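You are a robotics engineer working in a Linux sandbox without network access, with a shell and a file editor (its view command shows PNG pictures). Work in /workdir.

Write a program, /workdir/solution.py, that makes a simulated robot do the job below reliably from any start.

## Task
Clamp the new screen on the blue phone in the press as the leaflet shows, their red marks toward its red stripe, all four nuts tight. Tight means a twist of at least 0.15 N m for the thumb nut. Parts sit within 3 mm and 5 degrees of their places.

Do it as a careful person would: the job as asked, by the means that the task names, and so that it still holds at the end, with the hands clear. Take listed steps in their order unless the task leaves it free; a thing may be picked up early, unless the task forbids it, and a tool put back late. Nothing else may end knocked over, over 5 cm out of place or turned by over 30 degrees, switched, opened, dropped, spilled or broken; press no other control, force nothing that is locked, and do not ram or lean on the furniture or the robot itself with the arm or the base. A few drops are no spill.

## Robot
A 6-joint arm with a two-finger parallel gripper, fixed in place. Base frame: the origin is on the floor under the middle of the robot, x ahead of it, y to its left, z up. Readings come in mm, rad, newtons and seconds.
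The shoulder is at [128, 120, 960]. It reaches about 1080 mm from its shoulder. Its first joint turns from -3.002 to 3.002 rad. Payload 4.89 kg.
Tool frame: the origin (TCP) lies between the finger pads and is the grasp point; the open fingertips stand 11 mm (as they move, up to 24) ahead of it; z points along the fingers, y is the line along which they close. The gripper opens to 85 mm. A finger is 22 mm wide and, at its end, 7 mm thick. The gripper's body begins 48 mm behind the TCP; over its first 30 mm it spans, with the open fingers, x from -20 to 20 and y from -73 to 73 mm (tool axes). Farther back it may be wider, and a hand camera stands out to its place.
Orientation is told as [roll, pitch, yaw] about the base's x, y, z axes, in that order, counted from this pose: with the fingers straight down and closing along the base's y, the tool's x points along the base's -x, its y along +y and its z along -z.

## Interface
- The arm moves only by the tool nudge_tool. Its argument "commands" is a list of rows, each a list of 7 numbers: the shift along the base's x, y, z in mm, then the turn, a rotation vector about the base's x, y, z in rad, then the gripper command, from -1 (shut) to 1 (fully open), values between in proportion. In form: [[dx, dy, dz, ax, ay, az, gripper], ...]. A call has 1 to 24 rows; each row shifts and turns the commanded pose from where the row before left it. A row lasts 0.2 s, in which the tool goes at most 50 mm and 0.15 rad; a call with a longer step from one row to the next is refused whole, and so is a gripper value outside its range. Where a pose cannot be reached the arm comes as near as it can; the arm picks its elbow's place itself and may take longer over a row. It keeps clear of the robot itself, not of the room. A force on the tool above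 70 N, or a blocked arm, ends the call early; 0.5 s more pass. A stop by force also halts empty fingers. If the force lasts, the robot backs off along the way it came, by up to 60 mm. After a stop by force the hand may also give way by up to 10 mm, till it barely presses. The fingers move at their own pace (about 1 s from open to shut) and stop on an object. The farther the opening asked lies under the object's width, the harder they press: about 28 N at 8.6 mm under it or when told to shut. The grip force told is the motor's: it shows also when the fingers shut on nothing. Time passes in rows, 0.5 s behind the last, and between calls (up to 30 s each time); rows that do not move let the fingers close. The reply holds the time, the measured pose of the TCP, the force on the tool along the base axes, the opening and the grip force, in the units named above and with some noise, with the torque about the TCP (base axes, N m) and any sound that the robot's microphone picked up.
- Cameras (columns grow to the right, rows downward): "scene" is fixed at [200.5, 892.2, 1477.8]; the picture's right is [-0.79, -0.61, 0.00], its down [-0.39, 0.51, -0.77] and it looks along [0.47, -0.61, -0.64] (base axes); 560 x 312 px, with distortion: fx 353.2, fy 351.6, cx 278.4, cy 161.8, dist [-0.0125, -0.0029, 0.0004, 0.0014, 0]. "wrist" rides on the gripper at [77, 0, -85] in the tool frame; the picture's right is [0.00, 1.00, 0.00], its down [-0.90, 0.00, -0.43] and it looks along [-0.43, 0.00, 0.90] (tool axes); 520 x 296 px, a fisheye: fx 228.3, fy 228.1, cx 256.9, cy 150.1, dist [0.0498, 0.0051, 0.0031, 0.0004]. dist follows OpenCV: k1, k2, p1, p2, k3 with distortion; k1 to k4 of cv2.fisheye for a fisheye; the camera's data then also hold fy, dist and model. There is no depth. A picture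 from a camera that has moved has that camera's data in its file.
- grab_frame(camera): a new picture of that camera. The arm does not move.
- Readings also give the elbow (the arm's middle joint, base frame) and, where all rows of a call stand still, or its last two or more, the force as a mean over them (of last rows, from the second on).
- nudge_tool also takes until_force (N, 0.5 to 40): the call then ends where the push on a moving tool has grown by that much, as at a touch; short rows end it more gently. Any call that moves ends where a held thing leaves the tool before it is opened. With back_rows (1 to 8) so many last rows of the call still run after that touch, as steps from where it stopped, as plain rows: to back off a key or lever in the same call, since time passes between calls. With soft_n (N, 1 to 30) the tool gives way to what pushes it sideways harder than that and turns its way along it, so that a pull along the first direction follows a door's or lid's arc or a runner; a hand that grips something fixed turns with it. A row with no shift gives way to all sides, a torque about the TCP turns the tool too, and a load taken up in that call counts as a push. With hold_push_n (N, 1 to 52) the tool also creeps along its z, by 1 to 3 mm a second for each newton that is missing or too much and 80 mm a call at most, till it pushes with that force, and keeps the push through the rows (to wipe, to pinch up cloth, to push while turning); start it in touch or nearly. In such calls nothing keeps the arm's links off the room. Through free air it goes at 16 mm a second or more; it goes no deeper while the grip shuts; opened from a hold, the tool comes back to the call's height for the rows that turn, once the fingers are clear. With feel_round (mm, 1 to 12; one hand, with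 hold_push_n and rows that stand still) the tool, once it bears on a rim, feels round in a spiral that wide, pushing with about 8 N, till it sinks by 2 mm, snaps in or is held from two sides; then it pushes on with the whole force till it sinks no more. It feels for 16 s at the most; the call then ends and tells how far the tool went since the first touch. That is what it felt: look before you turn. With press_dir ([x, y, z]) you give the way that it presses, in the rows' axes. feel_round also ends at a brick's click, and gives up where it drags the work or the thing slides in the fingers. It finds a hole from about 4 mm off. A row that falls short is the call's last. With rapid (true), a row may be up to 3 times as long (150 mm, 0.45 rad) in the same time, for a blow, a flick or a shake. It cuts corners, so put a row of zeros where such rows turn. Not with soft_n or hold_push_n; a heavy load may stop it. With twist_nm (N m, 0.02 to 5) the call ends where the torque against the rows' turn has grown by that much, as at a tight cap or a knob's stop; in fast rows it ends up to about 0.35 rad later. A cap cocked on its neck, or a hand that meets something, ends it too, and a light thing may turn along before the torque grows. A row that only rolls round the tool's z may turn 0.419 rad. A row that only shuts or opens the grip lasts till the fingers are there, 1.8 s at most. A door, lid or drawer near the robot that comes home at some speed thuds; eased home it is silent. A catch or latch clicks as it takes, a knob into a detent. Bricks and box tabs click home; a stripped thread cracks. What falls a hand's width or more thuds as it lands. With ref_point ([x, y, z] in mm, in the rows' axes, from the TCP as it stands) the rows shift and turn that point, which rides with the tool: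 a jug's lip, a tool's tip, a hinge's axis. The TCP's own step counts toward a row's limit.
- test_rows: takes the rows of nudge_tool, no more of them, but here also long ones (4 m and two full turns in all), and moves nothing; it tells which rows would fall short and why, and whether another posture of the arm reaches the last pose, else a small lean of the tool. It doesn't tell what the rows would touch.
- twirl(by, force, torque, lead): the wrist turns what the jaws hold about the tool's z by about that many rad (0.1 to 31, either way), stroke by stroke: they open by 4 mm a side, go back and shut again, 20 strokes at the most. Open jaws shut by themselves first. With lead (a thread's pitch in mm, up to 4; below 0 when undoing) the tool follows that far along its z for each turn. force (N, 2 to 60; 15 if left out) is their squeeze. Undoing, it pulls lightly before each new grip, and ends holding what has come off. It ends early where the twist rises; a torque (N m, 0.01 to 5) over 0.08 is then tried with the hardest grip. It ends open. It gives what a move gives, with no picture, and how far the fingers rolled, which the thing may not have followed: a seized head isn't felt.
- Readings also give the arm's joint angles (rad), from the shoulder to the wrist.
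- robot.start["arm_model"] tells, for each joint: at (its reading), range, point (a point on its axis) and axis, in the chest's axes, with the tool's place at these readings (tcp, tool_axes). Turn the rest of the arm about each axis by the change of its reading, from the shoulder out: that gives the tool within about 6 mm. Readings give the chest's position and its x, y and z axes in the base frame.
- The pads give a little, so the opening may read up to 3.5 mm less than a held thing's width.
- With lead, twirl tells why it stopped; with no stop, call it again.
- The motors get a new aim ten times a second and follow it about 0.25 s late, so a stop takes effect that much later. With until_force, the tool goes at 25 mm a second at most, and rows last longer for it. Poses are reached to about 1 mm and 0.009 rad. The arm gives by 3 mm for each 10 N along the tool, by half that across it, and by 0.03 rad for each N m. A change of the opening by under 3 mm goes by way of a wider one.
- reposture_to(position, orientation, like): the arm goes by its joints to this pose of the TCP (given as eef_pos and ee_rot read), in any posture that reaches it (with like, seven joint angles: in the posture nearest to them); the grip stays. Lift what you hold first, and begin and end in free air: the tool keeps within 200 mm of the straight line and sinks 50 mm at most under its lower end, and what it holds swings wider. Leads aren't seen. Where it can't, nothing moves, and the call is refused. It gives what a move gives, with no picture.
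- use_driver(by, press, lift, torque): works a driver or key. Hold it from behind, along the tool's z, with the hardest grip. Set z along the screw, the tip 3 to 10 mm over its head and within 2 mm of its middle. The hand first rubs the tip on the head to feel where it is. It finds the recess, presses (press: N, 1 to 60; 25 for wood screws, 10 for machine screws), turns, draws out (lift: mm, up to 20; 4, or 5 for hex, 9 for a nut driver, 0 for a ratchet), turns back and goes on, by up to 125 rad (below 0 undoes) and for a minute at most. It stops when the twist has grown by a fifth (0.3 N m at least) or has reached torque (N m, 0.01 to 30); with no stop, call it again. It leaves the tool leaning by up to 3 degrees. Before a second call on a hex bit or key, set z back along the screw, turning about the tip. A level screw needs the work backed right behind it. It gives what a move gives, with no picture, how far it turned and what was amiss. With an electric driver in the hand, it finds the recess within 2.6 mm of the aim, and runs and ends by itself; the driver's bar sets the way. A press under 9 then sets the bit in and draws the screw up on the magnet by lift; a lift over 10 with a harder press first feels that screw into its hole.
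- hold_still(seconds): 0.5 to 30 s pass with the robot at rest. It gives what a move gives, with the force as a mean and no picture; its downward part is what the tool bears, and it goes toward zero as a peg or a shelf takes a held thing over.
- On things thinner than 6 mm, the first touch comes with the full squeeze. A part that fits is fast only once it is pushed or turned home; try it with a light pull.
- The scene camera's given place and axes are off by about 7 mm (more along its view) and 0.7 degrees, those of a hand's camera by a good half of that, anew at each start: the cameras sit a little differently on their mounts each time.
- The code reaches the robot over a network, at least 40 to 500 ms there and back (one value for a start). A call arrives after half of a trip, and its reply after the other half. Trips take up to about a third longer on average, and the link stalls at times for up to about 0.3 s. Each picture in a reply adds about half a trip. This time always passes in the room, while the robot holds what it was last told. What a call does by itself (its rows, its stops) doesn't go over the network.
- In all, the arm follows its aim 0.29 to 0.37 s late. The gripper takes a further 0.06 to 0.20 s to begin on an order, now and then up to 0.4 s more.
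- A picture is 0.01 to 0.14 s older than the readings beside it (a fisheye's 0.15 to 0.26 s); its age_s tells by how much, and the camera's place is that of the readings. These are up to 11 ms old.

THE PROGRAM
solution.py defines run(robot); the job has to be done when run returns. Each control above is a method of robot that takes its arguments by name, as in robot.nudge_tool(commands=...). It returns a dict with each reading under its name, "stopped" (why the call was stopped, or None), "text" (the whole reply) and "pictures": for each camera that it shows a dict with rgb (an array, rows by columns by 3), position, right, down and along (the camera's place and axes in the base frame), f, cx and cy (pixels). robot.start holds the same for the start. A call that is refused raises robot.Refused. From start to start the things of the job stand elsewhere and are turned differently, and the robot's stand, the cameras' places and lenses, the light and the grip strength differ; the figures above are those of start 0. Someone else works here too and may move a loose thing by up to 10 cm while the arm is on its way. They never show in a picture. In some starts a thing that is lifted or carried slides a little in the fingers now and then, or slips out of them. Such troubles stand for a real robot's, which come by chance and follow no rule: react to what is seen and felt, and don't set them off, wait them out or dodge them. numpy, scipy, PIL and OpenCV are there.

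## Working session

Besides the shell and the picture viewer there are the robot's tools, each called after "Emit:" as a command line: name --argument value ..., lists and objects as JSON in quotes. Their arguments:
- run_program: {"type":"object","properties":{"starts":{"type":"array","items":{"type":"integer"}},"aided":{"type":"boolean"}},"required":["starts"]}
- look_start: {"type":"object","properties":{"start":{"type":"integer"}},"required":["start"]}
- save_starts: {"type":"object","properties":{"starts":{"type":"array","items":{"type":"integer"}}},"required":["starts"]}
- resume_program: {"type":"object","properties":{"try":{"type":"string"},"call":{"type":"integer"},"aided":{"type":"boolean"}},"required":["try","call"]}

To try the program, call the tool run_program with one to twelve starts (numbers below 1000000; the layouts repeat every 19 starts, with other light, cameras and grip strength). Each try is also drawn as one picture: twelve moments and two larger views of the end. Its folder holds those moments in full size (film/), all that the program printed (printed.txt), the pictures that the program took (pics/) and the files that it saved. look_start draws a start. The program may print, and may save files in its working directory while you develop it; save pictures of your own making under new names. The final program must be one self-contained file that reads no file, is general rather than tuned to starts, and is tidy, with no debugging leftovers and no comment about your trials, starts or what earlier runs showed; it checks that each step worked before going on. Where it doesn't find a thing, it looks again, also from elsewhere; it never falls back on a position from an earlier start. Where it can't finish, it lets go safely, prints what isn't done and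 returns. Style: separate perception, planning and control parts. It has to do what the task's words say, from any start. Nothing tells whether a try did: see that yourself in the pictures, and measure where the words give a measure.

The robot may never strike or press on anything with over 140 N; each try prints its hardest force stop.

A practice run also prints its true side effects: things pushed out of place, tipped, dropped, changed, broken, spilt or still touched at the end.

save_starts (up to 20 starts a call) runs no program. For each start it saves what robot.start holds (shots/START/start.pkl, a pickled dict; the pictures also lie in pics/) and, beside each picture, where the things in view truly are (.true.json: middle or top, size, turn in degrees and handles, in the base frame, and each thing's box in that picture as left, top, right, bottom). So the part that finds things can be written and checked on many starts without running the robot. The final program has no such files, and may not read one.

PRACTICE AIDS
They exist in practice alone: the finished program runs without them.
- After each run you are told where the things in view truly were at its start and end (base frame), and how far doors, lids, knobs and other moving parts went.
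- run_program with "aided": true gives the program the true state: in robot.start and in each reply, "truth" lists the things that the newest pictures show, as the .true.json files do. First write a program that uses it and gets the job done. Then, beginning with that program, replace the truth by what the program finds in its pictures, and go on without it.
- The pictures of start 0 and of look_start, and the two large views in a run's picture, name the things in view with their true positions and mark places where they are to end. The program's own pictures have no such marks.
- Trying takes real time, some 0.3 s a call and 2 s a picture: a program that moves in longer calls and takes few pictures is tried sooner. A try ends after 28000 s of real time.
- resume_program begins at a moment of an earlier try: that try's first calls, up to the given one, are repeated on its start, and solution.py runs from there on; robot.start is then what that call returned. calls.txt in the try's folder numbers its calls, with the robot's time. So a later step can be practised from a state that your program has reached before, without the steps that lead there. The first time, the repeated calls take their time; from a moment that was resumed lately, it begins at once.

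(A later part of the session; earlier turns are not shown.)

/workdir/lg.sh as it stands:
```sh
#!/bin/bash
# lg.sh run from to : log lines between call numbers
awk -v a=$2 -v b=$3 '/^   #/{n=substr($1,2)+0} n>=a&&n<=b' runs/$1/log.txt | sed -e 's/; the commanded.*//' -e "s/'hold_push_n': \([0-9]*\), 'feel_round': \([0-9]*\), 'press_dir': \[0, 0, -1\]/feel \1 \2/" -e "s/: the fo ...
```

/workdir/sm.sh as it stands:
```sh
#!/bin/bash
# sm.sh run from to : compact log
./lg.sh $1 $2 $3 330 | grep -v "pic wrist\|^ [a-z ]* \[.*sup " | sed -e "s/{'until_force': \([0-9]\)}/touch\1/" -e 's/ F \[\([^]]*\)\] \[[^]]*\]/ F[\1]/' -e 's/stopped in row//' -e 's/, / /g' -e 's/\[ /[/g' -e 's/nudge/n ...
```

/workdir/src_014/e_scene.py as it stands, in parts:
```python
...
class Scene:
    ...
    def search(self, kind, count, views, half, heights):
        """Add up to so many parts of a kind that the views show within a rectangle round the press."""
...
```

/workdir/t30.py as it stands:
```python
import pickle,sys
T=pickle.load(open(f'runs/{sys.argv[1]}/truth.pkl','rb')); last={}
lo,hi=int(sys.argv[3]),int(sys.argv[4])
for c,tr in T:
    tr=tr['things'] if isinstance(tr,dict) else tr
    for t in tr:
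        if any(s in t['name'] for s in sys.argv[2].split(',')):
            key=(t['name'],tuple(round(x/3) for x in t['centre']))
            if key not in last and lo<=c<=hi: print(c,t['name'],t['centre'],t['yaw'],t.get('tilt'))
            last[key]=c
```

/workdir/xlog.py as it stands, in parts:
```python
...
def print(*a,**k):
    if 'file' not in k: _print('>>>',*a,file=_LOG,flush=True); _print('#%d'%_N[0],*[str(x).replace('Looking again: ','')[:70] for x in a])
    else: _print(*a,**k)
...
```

```bash
cd /workdir; f() { ./sm.sh $1 $2 $3 230 | grep -v "^ #[0-9]* n[0-9]* t \|SETTLE\|STOCK"; }; echo == 104; f 021_start104 515 940 | head -40; echo == 101; f 021_start101 290 640 | head -50
```

```text
== 104
 #515 n4 touch6 t 998.8 [819.4 242.4 772.6] [-0.4 6.7 -87.03] F[-0.3 -1.6 -0.2] gap 28.4 0.1 
 #518 n4 touch4 t 1002.4 [819.5 241.6 765.2] [-0.29 7.1 -87.49] F[0.1 -0.2 0.0] gap 28.4 0.1 
 #520 n3 {'until_force': 20} t 1005.1 [819.2 241.4 781.3] [0.11 7.1 -87.38] F[1.2 0.9 -0.1] gap 19.8 21.3 
DROP clamp bar at [36.73 -53.56 62.64]
>>> Looking again: the clamp bar isn't in the fingers
FALLEN 110 clamp bar [884.02 331.37 740.12] rpy [0. 0 88.93] sup 0.75/0.74r | clamp bar [782.64 329.17 759.27] rpy [2.74 19.01 -78.95] sup 0.65/0.58
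FALLEN 15 clamp bar [884.5 331.36 740.12] rpy [0. 0 88.21] sup 0.84/0.84r
FALLEN 15 clamp bar [782.58 329.07 759.32] rpy [-2.54 -19.15 101.12] sup 0.65/0.60
FALLEN 600 clamp bar [782.64 329.17 759.27] rpy [2.74 19.01 -78.95] sup 0.65/0.58
FALLEN 15 clamp bar [782.67 329.02 759.46] rpy [3.8 19.15 -78.83] sup 0.64/0.59
PLAN ('clamp bar [884.5 331.36 740.12] rpy [0. 0 88.21] sup 0.84/0.84 seen 1.00' 'grasp' ([-12.  2.93 26.4 ]) ([-7.  0  88.21]) 'w' 20 'cost 40' 'seat' ([30. 0 23.]))
TRACK FAILED clamp bar [884.5 331.36 740.12] rpy [0. 0 88.21] sup 0.84/0.84 seen 1.00
>>> Looking again: the clamp bar isn't where it was
FALLEN 110 clamp bar [782.7 329.14 759.2 ] rpy [5.04 18.9 -79.02] sup 0.65/0.58
FALLEN 15 clamp bar [782.51 329.01 759.23] rpy [2.9 19.07 -78.93] sup 0.67/0.62
FALLEN 600 clamp bar [782.72 329.13 759.21] rpy [5.3 18.91 -79.01] sup 0.66/0.59
FALLEN 15 clamp bar [782.6 329. 759.07] rpy [-3.14 -19.06 101.06] sup 0.63/0.58
PLAN ('clamp bar [884.12 331.48 740.12] rpy [0. 0 88.22] sup 0.90/0.87 seen 0.95' 'grasp' ([-27.92 1.68 26.59]) ([-4.  -7.  88.22]) 'w' 20 'cost 48' 'seat' ([30. 0 23.]))
TRACK clamp bar [884.46 331.33 740.12] rpy [0. 0 87.75] sup 0.62/0.54 seen 1.00 moved [0.34 -0.15 0 ] -0.5
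 #663 n4 touch6 t 1403.2 [881.3 306.1 773.4] [-4.01 -6.59 87.72] F[0.9 -1.0 -0.3] gap 28.6 0.0 
 #667 n4 touch4 t 1407.8 [881.4 303.0 766.2] [-4.13 -7.1 87.72] F[1.1 0.2 -1.2] gap 28.6 0.1 
 #669 n3 {'until_force': 20} t 1410.7 [881.5 303.8 782.2] [-4.13 -6.99 87.72] F[0.6 0.2 -0.3] gap 20.5 21.0 
INHAND clamp bar [24.3 0 -29.08] rpy [0. 7.32 0.37] sup 0.72/0.59 seen 0.67 d [-0.18 0 -0.15] [0. 0.32 0.37]
 #687 n13 touch4 t 1437.9 [798.0 433.3 810.7] [-0.17 -7.28 -90.58] F[-1.6 -0.6 -0.8] gap 20.5 20.7 STOP  9 FORCE
 #688 n7 touch6 t 1440.0 [798.2 433.3 802.5] [-0.17 -7.28 -90.58] F[-0.6 0.7 0.0] gap 20.5 21.1 STOP  7 FORCE
INSERT True clamp bar miss [0.48 0.7 1.61] [-0.22 0.04 179.72]
VERIFY clamp bar [798.76 403.31 775.12] rpy [0. 0 89.58] sup 0.74/0.53 seen 1.00 moved [0.24 -1.73 0 ] -0.5
PLAN None
>>> Looking again: no clamp bar can be taken
FALLEN 110 clamp bar [782.66 329.1 759.43] rpy [4.36 19.12 -78.9 ] sup 0.68/0.62
FALLEN 15 clamp bar [782.68 328.9 759.49] rpy [3.43 19.2 -78.91] sup 0.62/0.57
FALLEN 600 clamp bar [782.78 329.09 759.36] rpy [5.04 19.22 -79.07] sup 0.64/0.58
FALLEN 15 clamp bar [782.73 328.98 759.17] rpy [3.79 19.01 -78.89] sup 0.66/0.61
PLAN None
>>> Looking again: no clamp bar can be taken
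FALLEN 110 clamp bar [782.85 329.11 759.37] rpy [4.5 19.17 -79.08] sup 0.62/0.56
FALLEN 15 clamp bar [782.78 329.07 759.37] rpy [4.04 19.12 -78.89] sup 0.64/0.58
FALLEN 600 
PLAN None
>>> Looking again: no clamp bar can be taken
== 101
FALLEN 15 blue phone [685.34 544.61 752.15] rpy [0. 0 0.37] sup 0.99/0.97r
PLAN ('blue phone [685.34 544.61 752.15] rpy [0. 0 0.37] sup 0.99/0.97 seen 1.00' 'grasp' ([7.61 0  21.48]) ([0.  -13.  0.37]) 'w' 58 'cost 25' 'seat' ([0. 0 0.]))
TRACK blue phone [685.56 544.94 752.15] rpy [0. 0 0.35] sup 0.96/0.93 seen 1.00 moved [0.22 0.33 0 ] -0.0
 #301 n4 touch6 t 575.5 [691.2 544.2 780.9] [0.11 -12.66 0.29] F[-0.4 -0.8 -0.4] gap 66.4 0.0 
 #307 n4 touch4 t 582.7 [693.2 546.1 773.3] [-0.29 -13.12 0.4 ] F[-0.2 0.2 0.4] gap 66.4 0.0 
 #309 n3 {'until_force': 20} t 585.8 [693.8 545.2 789.2] [0.11 -12.72 0.29] F[0.3 0.7 -1.5] gap 58.1 23.5 
>>> Looking again: the blue phone isn't in the fingers
FALLEN 110 blue phone [728.68 477.58 760.44] rpy [-42.34 -0.24 0.37] sup 0.95/0.94
FALLEN 15 blue phone [728.65 477.65 760.5 ] rpy [-42.27 -0.2 0.29] sup 0.98/0.96
PLAN ('blue phone [728.65 477.65 760.5 ] rpy [-42.27 -0.2 0.29] sup 0.98/0.96 seen 1.00' 'grasp' ([36.08 -34.79 4.78]) ([44.73 0  0.51]) 'w' 8 'cost 73' 'seat' None)
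TRACK FAILED blue phone [728.65 477.65 760.5 ] rpy [-42.27 -0.2 0.29] sup 0.98/0.96 seen 1.00
>>> Looking again: the blue phone isn't where it was
FALLEN 110 blue phone [728.85 477.54 760.23] rpy [-42.21 -0.2 0.36] sup 0.98/0.96
FALLEN 15 blue phone [728.71 477.58 760.37] rpy [-42.29 -0.28 0.37] sup 0.97/0.95
PLAN ('blue phone [728.71 477.58 760.37] rpy [-42.29 -0.28 0.37] sup 0.97/0.95 seen 1.00' 'grasp' ([36.12 -31.01 4.58]) ([46.88 15.44 16.55]) 'w' 8 'cost 84' 'seat' None)
TRACK FAILED blue phone [728.71 477.58 760.37] rpy [-42.29 -0.28 0.37] sup 0.97/0.95 seen 1.00
>>> Looking again: the blue phone isn't where it was
FALLEN 110 blue phone [728.72 477.54 760.3 ] rpy [-42.34 -0.36 0.38] sup 0.98/0.96
FALLEN 15 blue phone [728.66 477.6 760.53] rpy [-42.27 -0.22 0.31] sup 0.97/0.95
PLAN ('blue phone [728.66 477.6 760.53] rpy [-42.27 -0.22 0.31] sup 0.97/0.95 seen 1.00' 'grasp' ([48.08 -34.11 6.49]) ([37.73 0  0.56]) 'w' 8 'cost 88' 'seat' None)
TRACK FAILED blue phone [728.66 477.6 760.53] rpy [-42.27 -0.22 0.31] sup 0.97/0.95 seen 1.00
>>> Looking again: the blue phone isn't where it was
FALLEN 110 blue phone [728.75 477.77 759.66] rpy [-42.15 -0.48 0.34] sup 0.94/0.93
FALLEN 15 blue phone [728.6 477.76 760.46] rpy [-42.24 -0.2 0.32] sup 0.98/0.96
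PLAN ('blue phone [728.6 477.76 760.46] rpy [-42.24 -0.2 0.32] sup 0.98/0.96 seen 1.00' 'grasp' ([-57.63 -33.23 4.69]) ([45.29 -7.79 -7.26]) 'w' 8 'cost 89' 'seat' None)
TRACK FAILED blue phone [728.6 477.76 760.46] rpy [-42.24 -0.2 0.32] sup 0.98/0.96 seen 1.00
>>> Looking again: the blue phone isn't where it was
FALLEN 110 blue phone [728.83 477.48 760.25] rpy [-42.25 -0.2 0.34] sup 0.98/0.97
FALLEN 15 blue phone [728.61 477.61 760.37] rpy [-42.35 -0.23 0.35] sup 0.97/0.96
PLAN ('blue phone [728.61 477.61 760.37] rpy [-42.35 -0.23 0.35] sup 0.97/0.96 seen 1.00' 'grasp' ([-11.91 -35.65 9.69]) ([27.65 0  0.61]) 'w' 8 'cost 94' 'seat' None)
TRACK blue phone [728.69 477.47 760.37] rpy [-42.35 -0.23 0.4 ] sup 0.92/0.91 seen 0.70 moved [0.07 -0.14 0 ] 0.0
 #572 n4 touch6 t 1288.0 [715.6 455.4 797.4] [27.79 0 0.4 ] F[0.4 -0.1 0.5] gap 16.2 0.2 
 #576 n4 touch4 t 1293.0 [717.0 454.8 793.2] [27.5 0.17 0.52] F[-0.7 -0.4 0.3] gap 16.2 0.0 STOP  4 FORCE
>>> Looking again: the blue phone isn't in the fingers
FALLEN 110 blue phone [728.14 477.54 759.7 ] rpy [-42.8 -0.13 0.05] sup 0.98/0.96
FALLEN 15 blue phone [728.04 477.58 760.49] rpy [-42.79 0.07 0.04] sup 0.97/0.95
PLAN ('blue phone [728.04 477.58 760.49] rpy [-42.79 0.07 0.04] sup 0.97/0.95 seen 1.00' 'grasp' ([38.16 -36.21 4.85]) ([49.24 22.98 24.32]) 'w' 8 'cost 93' 'seat' None)
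TRACK FAILED blue phone [728.04 477.58 760.49] rpy [-42.79 0.07 0.04] sup 0.97/0.95 seen 1.00
>>> Looking again: the blue phone isn't where it was
```

```bash
cd /workdir; f() { ./sm.sh $1 $2 $3 250 | grep -v "^ #[0-9]* n[0-9]* t \|SETTLE\|STOCK\|touch6"; }; python3 t30.py 021_start107 washer 770 2200; f 021_start107 780 1290 | cut -c1-215 | head -70
```

```text
792 nylon washer [717.0, 67.0, 752.0] -88.0 54
858 nylon washer [589.0, -19.0, 754.0] 52.0 0
858 nylon washer [651.0, 20.0, 746.0] -166.0 180
858 nylon washer [692.0, 43.0, 752.0] -164.0 129
858 nylon washer [695.0, 48.0, 752.0] 64.0 51
974 nylon washer [715.0, 195.0, 746.0] 79.0 180
974 nylon washer [717.0, 191.0, 742.0] -64.0 0
1082 nylon washer [590.0, -23.0, 754.0] 52.0 0
1082 nylon washer [651.0, 18.0, 746.0] -166.0 180
1177 nylon washer [688.0, 257.0, 810.0] 95.0 2
1185 nylon washer [688.0, 257.0, 786.0] 97.0 0
1843 nylon washer [717.0, 194.0, 742.0] -65.0 0
2006 nylon washer [716.0, 194.0, 746.0] 68.0 180
2127 nylon washer [747.0, 353.0, 808.0] 67.0 179
2137 nylon washer [747.0, 353.0, 786.0] 67.0 180
 #782 n4 touch4 t 1719.0 [714.3 58.7 774.7] [0.11 0 -0.23] F[0.1 0.6 0.0] gap 26.1 0.0 
 #784 n3 {'until_force': 20} t 1722.5 [714.6 58.7 790.8] [0.11 0 -0.23] F[-0.1 -0.4 0.1] gap 18.3 32.4 
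DROP washer at [-0.35 -227.8 19.73]
>>> Looking again: the washer isn't in the fingers
FALLEN 110 washer [716.29 64.69 751.44] rpy [50.81 8.09 174. ] sup 0.99/0.99
FALLEN 15 washer [716.36 64.71 751.73] rpy [-51.34 -0.42 0.2 ] sup 0.99/0.99
PLAN ('washer [716.36 64.71 751.73] rpy [-51.34 -0.42 0.2 ] sup 0.99/0.99 seen 1.00' 'grasp' ([0  -12.99 17.29]) ([0.43 -11.  -89.88]) 'w' 18 'cost 25' 'seat' None)
TRACK washer [716.35 64.62 751.73] rpy [-51.34 -0.42 0.2 ] sup 0.97/0.95 seen 1.00 moved [-0.01 -0.09 0 ] 0.0
 #844 n4 touch4 t 1871.2 [716.3 69.4 772.0] [0.52 -11.12 -90.3 ] F[-0.3 0.8 0.2] gap 26.2 0.1 
 #846 n3 {'until_force': 20} t 1874.7 [716.5 68.7 788.8] [0.52 -11.12 -90.3 ] F[0.1 -0.1 -0.2] gap 20.2 32.9 
ASIDE (([725.18 64.36 768.36]) ([0  40.  29.98]) 'left 0')
 #849 n13 touch3 t 1884.5 [727.3 64.5 784.3] [-0.46 39.99 29.56] F[0.6 -0.5 1.3] gap 20.2 32.9 STOP  4 FORCE
>>> Looking again: a stray washer has been set down
FALLEN 110 washer [651.18 19.82 745.28] rpy [10.13 -5.46 -0.48] sup 0.93/0.91 | washer [693.15 43.22 751.55] rpy [54.57 -1.23 -51.56] sup 0.84/0.81
FALLEN 15 
FALLEN 15 washer [693.23 43.23 751.17] rpy [48.2 10.02 -65.37] sup 0.87/0.83
FALLEN 600 washer [588.52 -19.3 752.14] rpy [0. 0 -0.24] sup 0.91/0.90r | washer [651.17 19.83 745.27] rpy [10.29 -5.33 -0.48] sup 0.93/0.91 | washer [615.66 344.91 761.14] rpy [90. 0 88.91] sup 0.65/0.52r
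FALLEN 15 washer [588.41 -19.23 752.14] rpy [0. 0 35.35] sup 0.96/0.96r
FALLEN 15 
FALLEN 15 
PLAN ('washer [693.23 43.23 751.17] rpy [48.2 10.02 -65.37] sup 0.87/0.83 seen 1.00' 'grasp' ([-6.69 11.58 14.14]) ([-12.49 0  44.59]) 'w' 18 'cost 10' 'seat' None)
TRACK washer [693.28 43.31 751.17] rpy [48.2 10.02 -65.37] sup 0.89/0.79 seen 1.00 moved [0.05 0.07 0 ] 0.0
 #960 n4 touch4 t 2180.2 [689.7 44.2 771.0] [-12.83 0 44.4 ] F[-1.0 -0.2 1.8] gap 25.7 0.2 
 #962 n3 {'until_force': 20} t 2183.6 [689.4 43.7 786.0] [-12.78 0.11 44.4 ] F[-0.4 -0.4 0.3] gap 18.3 33.0 
ASIDE (([721.25 183.34 766.97]) ([0.  48.  -59.94]) 'left 0')
 #965 n13 touch3 t 2195.4 [722.8 181.6 764.4] [-0.29 48.13 -60.1 ] F[-0.6 0.2 0.5] gap 18.3 33.5 STOP  13 FORCE
>>> Looking again: a stray washer has been set down
FALLEN 110 washer [714.86 193.93 744.14] rpy [0. 0 0.] sup 0.89/0.84r | washer [651.79 19.94 744.8 ] rpy [6.87 -9.87 -64.88] sup 0.98/0.96
FALLEN 15 washer [714.72 194.06 744.14] rpy [0. 0 -87.45] sup 0.87/0.81r
FALLEN 15 
FALLEN 600 washer [651.68 20.66 745.08] rpy [0.92 15.12 -136.22] sup 0.96/0.94 | washer [758. 648. 752.14] rpy [0. 0 0.] sup 0.66/0.51r | washer [760.17 638.82 761.14] rpy [90. 0 -85.46] sup 0.62/0.53r
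FALLEN 15 
FALLEN 15 
FALLEN 15 
PLAN ('washer [588.02 -17.24 752.14] rpy [0. 0 35.35] sup 0.91/0.89 seen 1.00' 'grasp' ([0.  0  22.56]) ([0.  0  5.35]) 'w' 18 'cost 0' 'seat' ([-30. -48. 32.]))
TRACK washer [587.94 -16.96 752.14] rpy [0. 0 35.35] sup 0.95/0.89 seen 1.00 moved [-0.08 0.27 0 ] 0.0
 #1074 n4 touch4 t 2499.2 [588.2 -17.1 774.3] [0. -0.29 5.1 ] F[-0.2 0.6 0.0] gap 26.4 0.1 
>>> Looking again: the washer isn't in the fingers
FALLEN 110 washer [589.4 -23.54 752.14] rpy [0. 0 -0.15] sup 0.97/0.95r | washer [649.44 18.29 744.35] rpy [15.85 14.62 2.05] sup 0.81/0.77
FALLEN 15 washer [589.56 -23.05 752.14] rpy [0. 0 -73.4] sup 0.97/0.95r
FALLEN 15 
FALLEN 600 washer [649.4 19.01 743.59] rpy [28.26 13.42 3.39] sup 0.77/0.76 | washer [761.25 298.31 775.9 ] rpy [56.04 1.69 89.1 ] sup 0.65/0.52
FALLEN 15 
FALLEN 15 
PLAN ('washer [589.56 -23.05 752.14] rpy [0. 0 -73.4] sup 0.97/0.95 seen 1.00' 'grasp' ([2.54 1.47 23.72]) ([0.  7.  -43.4]) 'w' 18 'cost 7' 'seat' ([-30. -48. 32.]))
TRACK washer [589.83 -23.23 752.14] rpy [0. 0 -73.4] sup 0.95/0.89 seen 1.00 moved [0.27 -0.18 0 ] 0.0
 #1172 n4 touch4 t 2771.8 [592.0 -25.3 775.5] [0.17 6.82 -43.49] F[0.4 -0.4 -0.1] gap 26.2 0.0 
 #1174 n3 {'until_force': 20} t 2775.2 [592.0 -25.4 791.6] [0.17 6.82 -43.49] F[-1.2 0.2 0.2] gap 18.0 32.1 
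INHAND washer [-0.6 0 -23.75] rpy [3.59 -6.18 -30.19] sup 0.92/0.85 seen 0.46 d [-0.58 0 -0.09] [0. -0.14 0 ]
 #1180 n8 touch4 t 2787.6 [691.8 257.0 809.3] [0. 6.99 0 ] F[-0.2 -0.1 0.3] gap 18.0 33.4 STOP  8 FORCE
INSERT True washer miss [0.58 0.39 1.66] [0.08 -0.13 -30.03]
VERIFY washer [687.54 256.43 784.14] rpy [0. 0 0.03] sup 0.92/0.86 seen 1.00 moved [-0.19 -0.18 0 ] 0.0
PLAN None
DRAG None
>>> Looking again: no washer can be taken
FALLEN 110 washer [555.81 -7.96 749.14] rpy [90. 0 0.] sup 0.78/0.51r | washer [651.93 18.89 745.01] rpy [22.39 7.07 -58.1 ] sup 0.90/0.87
FALLEN 15 
FALLEN 15 
FALLEN 600 washer [444.99 -25.16 761.14] rpy [90. 0 151.87] sup 0.88/0.55r | washer [652.06 18.84 744.98] rpy [16.28 -19.04 -2.75] sup 0.90/0.87 | washer [541.42 -9.88 761.14] rpy [90. 0 173.23] sup 0.70/0.63r
FALLEN 15 
FALLEN 15 
FALLEN 15 
PLAN None
DRAG None
>>> Looking again: no washer can be taken
```

View /workdir/runs/021_start107/film.png

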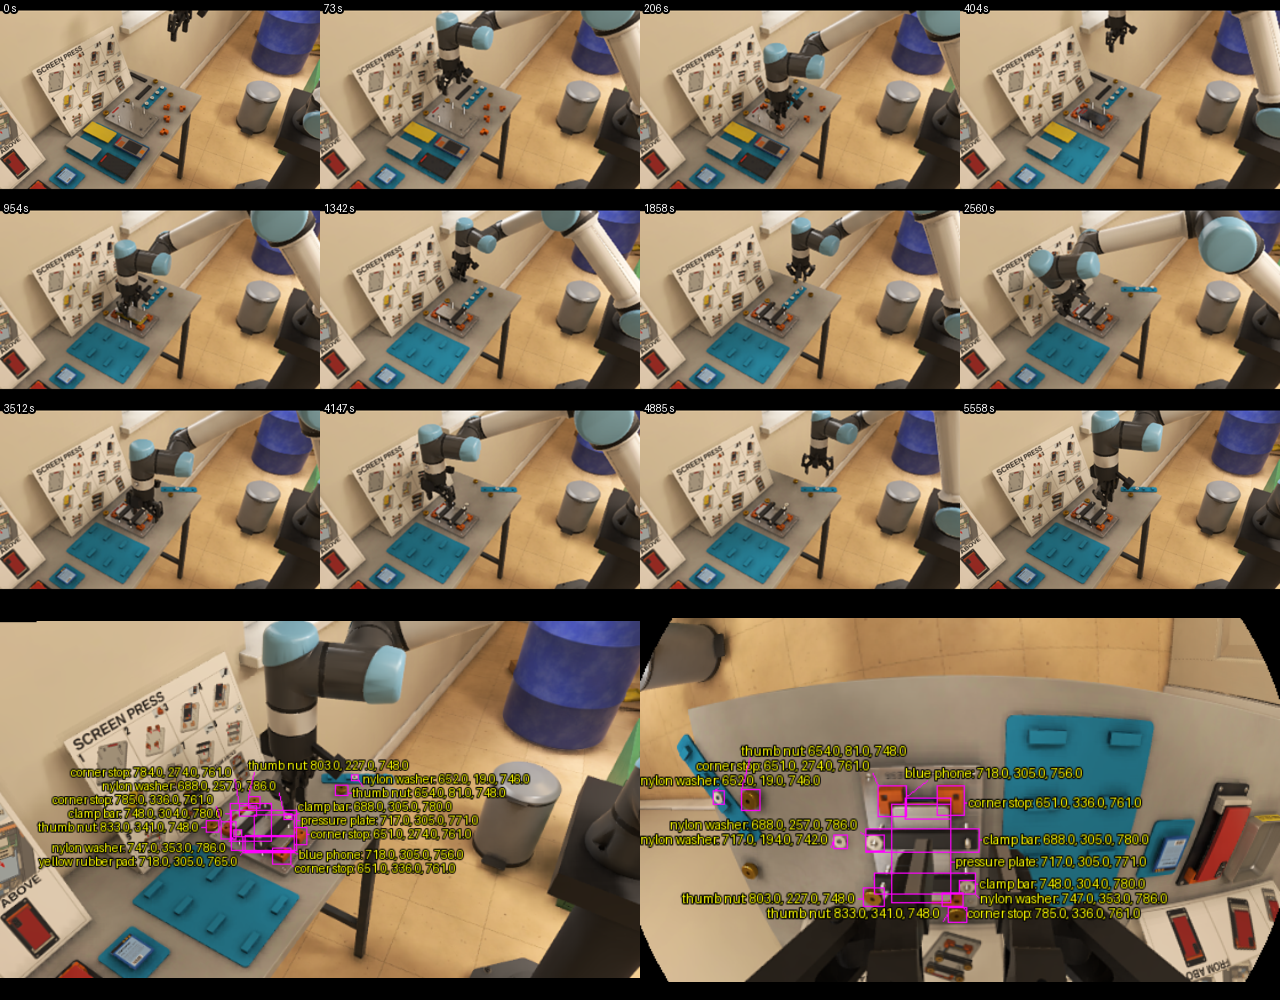

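```bash
cd /workdir; f() { ./sm.sh $1 $2 $3 230 | grep -v "^ #[0-9]* n[0-9]* t .*gap 8[45]\|SETTLE\|STOCK\|FALLEN"; }; f 021_start101 570 580;  f 021_start101 885 897; f 021_start101 940 952; python3 t30.py 021_start101 "blue phone,parts mat" 300 1000
cat > t44.py <<'E'
import glob,re,collections,numpy as np
D=collections.defaultdict(list); Q=collections.defaultdict(list)
for f in sorted(glob.glob('runs/019*/log.txt')+glob.glob('runs/02[01]*/log.txt')):
    w=None
    for l in open(f):
        if m:=re.match(r"PLAN \('([a-z ]+) \[.*'w', ([\d.]+),.*'seat', (None)?",l): w=(m[1],float(m[2]),bool(m[3]))
        if w and "'until_force': 20" in l: D[w[0],w[2]].append(round(float(re.search(r'gap ([\d.-]+)',l)[1])-w[1],1)); w=None
        if (m:=re.match(r"   ([a-z ]+) \[.*sup ([\d.]+)/([\d.]+)",l)) and float(m[2])>0: Q[m[1]].append((float(m[3])/float(m[2]),float(m[2])))
for k,v in sorted(D.items()): v=sorted(v); print(k,len(v),v[:3],v[-5:])
for k,v in Q.items(): print(k,np.round(np.percentile(v,[0,1,50],axis=0).T,2).tolist())
E
python3 t44.py
```

```text
TRACK blue phone [728.69 477.47 760.37] rpy [-42.35 -0.23 0.4 ] sup 0.92/0.91 seen 0.70 moved [0.07 -0.14 0 ] 0.0
 #571 n1 t 1286.2 [715.1 445.7 815.2] [27.79 0 0.4 ] F[-0.6 0.3 -0.1] gap 16.2 0.1 
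 #572 n4 touch6 t 1288.0 [715.6 455.4 797.4] [27.79 0 0.4 ] F[0.4 -0.1 0.5] gap 16.2 0.2 
 #573 n1 t 1289.1 [715.6 455.5 797.4] [27.9 0 0.4] F[0.25 0.02 -0.02] gap 16.2 0.1 
 #574 n1 t 1290.2 [718.0 455.3 797.6] [27.9 0 0.92] F[-0.8 0.4 -0.5] gap 16.2 0.1 
 #575 n1 t 1291.3 [717.3 454.0 797.3] [27.5 0.17 0.52] F[-0.2 0.2 0.1] gap 16.2 0.1 
 #576 n4 touch4 t 1293.0 [717.0 454.8 793.2] [27.5 0.17 0.52] F[-0.7 -0.4 0.3] gap 16.2 0.0 STOP  4 FORCE
 #577 n1 t 1294.6 [716.8 455.1 793.8] [27.96 0.23 0.52] F[0.25 0.89 2.51] gap 11.6 23.0 
 #578 n1 t 1295.8 [716.9 453.7 793.2] [27.73 -0.23 0.52] F[0.36 -0.05 1.06] gap 15.4 0.2 
>>> Looking again: the blue phone isn't in the fingers
 #579 n3 t 1297.4 [716.2 448.1 807.1] [27.73 -0.23 0.52] F[-0.2 0.3 -0.2] gap 15.4 0.0 
 #580 n1 t 1298.7 [715.9 447.7 831.8] [27.73 -0.23 0.52] F[-0.7 -0.3 0.6] gap 15.4 0.1 
PLAN ('blue phone [728.03 477.53 760.3 ] rpy [-42.83 0.13 0.03] sup 0.98/0.96 seen 1.00' 'grasp' ([-20.88 -35.37 9.59]) ([27.6  9.77 4.95]) 'w' 8 'cost 103' 'seat' None)
 #891 n18 t 2130.8 [707.0 439.0 831.5] [27.27 10.08 4.87] F[-0.7 0.1 0.2] gap 15.7 0.0 
TRACK blue phone [728.01 477.69 760.3 ] rpy [-42.83 0.13 0.1 ] sup 0.87/0.85 seen 0.60 moved [-0.02 0.16 0 ] 0.1
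 #894 n1 t 2133.6 [706.9 446.4 816.6] [27.27 10.08 4.98] F[-0.1 -0.3 -0.1] gap 15.7 0.1 
 #895 n4 touch6 t 2135.3 [707.6 453.1 804.3] [27.22 10.08 4.93] F[-0.8 -0.4 0.2] gap 15.8 0.3 STOP  4 FORCE
>>> Looking again:  4 FORCE
 #896 n1 t 2136.4 [706.5 449.7 809.3] [27.33 10.08 4.87] F[0.4 0.2 0.3] gap 15.7 0.0 
 #897 n1 t 2137.9 [706.5 449.8 822.2] [27.33 9.97 4.87] F[0.1 0.5 0.1] gap 15.7 0.1 
PLAN ('blue phone [728.17 477.66 760.12] rpy [-42.27 0.07 0.05] sup 0.97/0.95 seen 1.00' 'grasp' ([38.46 -31.07 10.39]) ([18.04 10.47 3.36]) 'w' 8 'cost 118' 'seat' None)
 #946 n17 t 2274.8 [769.2 445.7 830.7] [18.11 10.49 3.38] F[-0.7 -0.2 -1.0] gap 15.9 0.1 
TRACK blue phone [728.21 477.44 760.12] rpy [-42.27 0.07 0.07] sup 0.97/0.96 seen 0.82 moved [0.04 -0.23 0 ] 0.0
 #949 n1 t 2277.7 [768.3 453.2 815.6] [18.11 10.49 3.5 ] F[0.0 0.1 0.4] gap 15.9 0.2 
 #950 n4 touch6 t 2279.3 [766.6 457.5 805.6] [18.11 10.49 3.5 ] F[0.0 0.2 -0.6] gap 15.9 0.1 STOP  4 FORCE
>>> Looking again:  4 FORCE
 #951 n1 t 2280.4 [766.8 455.8 810.1] [18.11 10.43 3.5 ] F[0.1 0.1 0.8] gap 15.9 0.1 
 #952 n1 t 2281.8 [766.7 455.8 822.8] [18.11 10.43 3.5 ] F[0.8 0.0 0.6] gap 15.9 0.0 
317 blue phone [729.0, 480.0, 763.0] -90.0 42
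('blue phone', False) 41 [-0.4, -0.4, -0.2] [0.2, 0.2, 0.2, 0.3, 0.4]
('blue phone', True) 4 [0.0, 0.0, 0.2] [0.0, 0.0, 0.2, 0.5]
('clamp bar', False) 95 [-0.3, -0.3, -0.2] [0.6, 0.6, 0.6, 0.7, 0.7]
('clamp bar', True) 6 [-0.3, -0.2, -0.1] [-0.2, -0.1, 0.2, 0.2, 0.3]
('corner stop', False) 162 [-0.3, -0.3, -0.3] [0.3, 0.3, 0.4, 0.5, 0.9]
('corner stop', True) 7 [-3.0, -0.3, -0.2] [-0.2, 0.0, 0.1, 0.2, 0.2]
('new screen', False) 42 [-0.3, -0.3, -0.3] [0.3, 0.3, 0.3, 0.3, 0.5]
('new screen', True) 3 [-0.3, -0.1, 0.1] [-0.3, -0.1, 0.1]
('pressure plate', False) 45 [-0.3, -0.3, -0.2] [0.2, 0.2, 0.2, 0.2, 0.3]
('pressure plate', True) 5 [-1.2, -0.1, -0.1] [-1.2, -0.1, -0.1, 0.1, 0.2]
('rubber pad', False) 37 [-0.7, -0.7, -0.7] [-0.3, -0.1, -0.1, -0.1, 0.0]
('thumb nut', False) 152 [-11.6, -11.4, -1.1] [0.3, 0.3, 0.3, 0.4, 0.4]
('thumb nut', True) 12 [-1.1, -1.0, -0.9] [-0.5, -0.5, -0.5, -0.4, -0.1]
('washer', False) 153 [-1.7, -1.6, -1.6] [0.3, 0.3, 0.3, 0.3, 0.4]
('washer', True) 23 [-1.5, -1.3, -1.3] [0.1, 0.2, 0.2, 0.3, 2.2]
corner stop [[0.77, 0.82, 0.96], [0.73, 0.74, 0.9]]
blue phone [[0.96, 0.97, 0.98], [0.95, 0.96, 0.99]]
new screen [[0.84, 0.86, 0.93], [0.75, 0.77, 0.86]]
rubber pad [[0.69, 0.74, 0.98], [0.76, 0.78, 0.96]]
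pressure plate [[0.82, 0.83, 0.92], [0.76, 0.78, 0.9]]
clamp bar [[0.89, 0.89, 0.98], [0.69, 0.69, 0.92]]
washer [[0.91, 0.93, 0.98], [0.71, 0.86, 0.95]]
thumb nut [[0.89, 0.91, 0.98], [0.7, 0.75, 0.88]]
```

```bash
cd /workdir; f() { ./sm.sh $1 $2 $3 230 | grep -v "^ #[0-9]* n[0-9]* t .*gap 8[45]\|SETTLE\|STOCK"; }; f 021_start106 140 150; python3 t30.py 021_start106 "stop,nut" 100 260; echo == 108; f 021_start108 985 1125 | grep -v "^ #[0-9]* n[0-9]* t "; python3 t30.py 021_start108 "nut" 0 1200; grep "^   thumb nut" runs/021_start108/log.txt | sort | uniq -c | sort -k4,4 | awk '{print $4,$5,$6,$(NF-2)}' | grep -v "\[7[39]" | tr '\n' ';'
```

```text
 #140 n4 t 204.6 [694.0 336.7 798.5] [0.11 0.8 -0.69] F[-0.2 0.1 0.5] gap 34.2 0.0 
 #141 n2 t 205.8 [694.8 337.7 823.3] [0.11 0.8 -0.69] F[0.4 0.7 -0.5] gap 34.2 0.0 
VERIFY corner stop [701.3 336.76 751.98] rpy [0. 0 -91.] sup 1.00/1.00 seen 1.00 moved [0.08 0.21 0 ] -1.0
PLAN ('corner stop [620.34 105.75 739.98] rpy [0. 0 142.59] sup 0.86/0.77 seen 1.00' 'grasp' ([0  -6.  26.77]) ([0.  0  52.59]) 'w' 26 'cost 0' 'seat' ([66.4 -30.4 0 ]))
 #144 n8 t 210.1 [622.9 111.4 811.6] [0.29 0.17 52.37] F[0.7 0.3 0.4] gap 34.2 0.1 
TRACK corner stop [620.33 106.3 739.98] rpy [0. 0 142.34] sup 1.00/1.00 seen 1.00 moved [-0.01 0.55 0 ] -0.3
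 #147 n1 t 212.3 [622.7 112.3 794.4] [0.29 0.11 52.31] F[0.9 0.7 0.1] gap 34.2 0.1 
 #148 n4 touch6 t 214.0 [623.4 111.6 778.3] [0.29 0.11 52.31] F[-0.1 0.2 -0.4] gap 34.2 0.1 STOP  4 FORCE
>>> Looking again:  4 FORCE
 #149 n6 t 216.0 [622.9 112.3 810.0] [0.29 0.11 52.31] F[-0.4 0.0 0.3] gap 34.2 0.2 
 #150 n8 t 218.5 [657.2 348.0 942.6] [0. 0 -0.17] F[-1.1 -0.7 0.6] gap 34.2 0.0 
105 corner stop [700.0, 275.0, 786.0] 0.0 0
114 corner stop [701.0, 274.0, 761.0] -1.0 0
127 corner stop [701.0, 336.0, 785.0] -90.0 0
143 corner stop [701.0, 336.0, 761.0] -91.0 0
205 corner stop [835.0, 276.0, 785.0] 90.0 1
219 corner stop [834.0, 275.0, 761.0] 90.0 0
== 108
 #985 twirl0 {'by': 7.0 'torque': 0.07 'lead': np.float64(1.0)} t 1769.9 [797.3 353.4 820.3] [0.11 -0.52 -40.79] F[0.07 0.12 -0.09] gap 38.6 0.0 {'fingers rolled': 6.999 'strokes': 4}
VERIFY thumb nut [799.48 352.52 788.37] rpy [0. 0 0.03] sup 0.93/0.90 seen 1.00 moved [1.51 -1.22 0 ] 0.0
PLAN None
>>> Looking again: no thumb nut can be taken
FALLEN 110 
FALLEN 600 thumb nut [944.37 57.63 740.37] rpy [0. 0 -84.65] sup 0.66/0.59r
FALLEN 15 thumb nut [944.39 57.62 740.37] rpy [0. 0 -85.21] sup 0.66/0.59r
PLAN None
>>> Looking again: no thumb nut can be taken
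FALLEN 110 
FALLEN 600 thumb nut [944.66 57.6 740.37] rpy [0. 0 -87.62] sup 0.73/0.67r
FALLEN 15 thumb nut [944.66 57.59 740.37] rpy [0. 0 -87.94] sup 0.73/0.67r
PLAN ('thumb nut [944.66 57.59 740.37] rpy [0. 0 -87.94] sup 0.73/0.67 seen 1.00' 'grasp' ([5.47 -5.47 31.06]) ([0.  -19.  47.06]) 'w' 26 'cost 19' 'seat' ([-30. 48. 36.]))
TRACK thumb nut [944.02 57.53 740.37] rpy [0. 0 -87.94] sup 0.93/0.88 seen 1.00 moved [-0.64 -0.06 0 ] 0.0
 #1071 n4 touch6 t 1932.7 [938.7 52.9 775.6] [0. -19.14 46.98] F[0.2 -0.3 0.3] gap 34.4 0.0 
 #1074 n4 touch4 t 1935.9 [938.8 52.0 769.8] [0.11 -19.14 46.98] F[0.1 -0.7 0.1] gap 34.4 0.0 
 #1076 n3 {'until_force': 20} t 1938.8 [939.8 51.1 786.0] [0.11 -19.14 46.98] F[0.4 -0.3 -0.7] gap 26.0 45.0 
INSERT False thumb nut miss [206.67 -297.28 -32.19] [0.02 0.17 -88.01]
ASIDE (([644.34 190.31 770.2 ]) ([0. -19. 15.]) 'left 0')
>>> Looking again: the thumb nut isn't in the fingers
FALLEN 110 thumb nut [891.1 54.88 740.37] rpy [0. 0 -119.04] sup 0.84/0.78r
FALLEN 15 thumb nut [890.85 55.05 740.37] rpy [0. 0 -95.71] sup 0.79/0.76r
PLAN ('thumb nut [890.85 55.05 740.37] rpy [0. 0 -95.71] sup 0.79/0.76 seen 1.00' 'grasp' ([0.  0  28.77]) ([0.  0  -5.71]) 'w' 26 'cost 0' 'seat' ([-30. 48. 36.]))
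2 thumb nut [612.0, 197.0, 748.0] -107.0 0
2 thumb nut [944.0, 57.0, 748.0] 168.0 0
951 thumb nut [738.0, 258.0, 816.0] -106.0 0
960 thumb nut [738.0, 257.0, 799.0] -147.0 0
1084 thumb nut [891.0, 54.0, 748.0] 169.0 0
1139 thumb nut [738.0, 353.0, 817.0] 174.0 0
1150 thumb nut [738.0, 353.0, 799.0] 127.0 0
[611.4 197.57 740.37] 0.91/0.89;[611.43 197.69 740.37] 0.87/0.85;[611.45 197.64 740.37] 0.92/0.92;[611.54 197.71 740.37] 0.92/0.91;[611.62 197.59 740.37] 0.90/0.89;[611.64 197.72 740.37] 0.95/0.94;[611.67 197.71 740.37] 0.96/0.94;[611.74 197.58 740.37] 0.98/0.97;[650.14 322.76 740.37] 0.92/0.89;[650.19 322.72 740.37] 0.92/0.91;[650.27 322.8 740.37] 0.97/0.95;[650.41 322.93 740.37] 0.92/0.89;[650.47 322.82 740.37] 0.94/0.93;[650.47 322.87 740.37] 0.97/0.95;[650.48 322.85 740.37] 0.93/0.92;[650.5 322.79 740.37] 0.90/0.87;[890.25 42.34 740.37] 0.86/0.83;[890.35 42.36 740.37] 0.90/0.87;[890.45 42.45 740.37] 0.84/0.82;[890.48 42.11 740.37] 0.80/0.75;[890.57 42.41 740.37] 0.84/0.82;[890.58 42.01 740.37] 0.82/0.76;[890.64 42.2 740.37] 0.81/0.74;[890.69 42.31 740.37] 0.84/0.79;[890.85 55.05 740.37] 0.79/0.76;[944.4 57.67 740.37] 0.70/0.62;[944.56 57.69 740.37] 0.70/0.64;[944.66 57.59 740.37] 0.73/0.67;[944.83 57.63 740.37] 0.72/0.68;[944.98 57.54 740.37] 0.78/0.73;
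```

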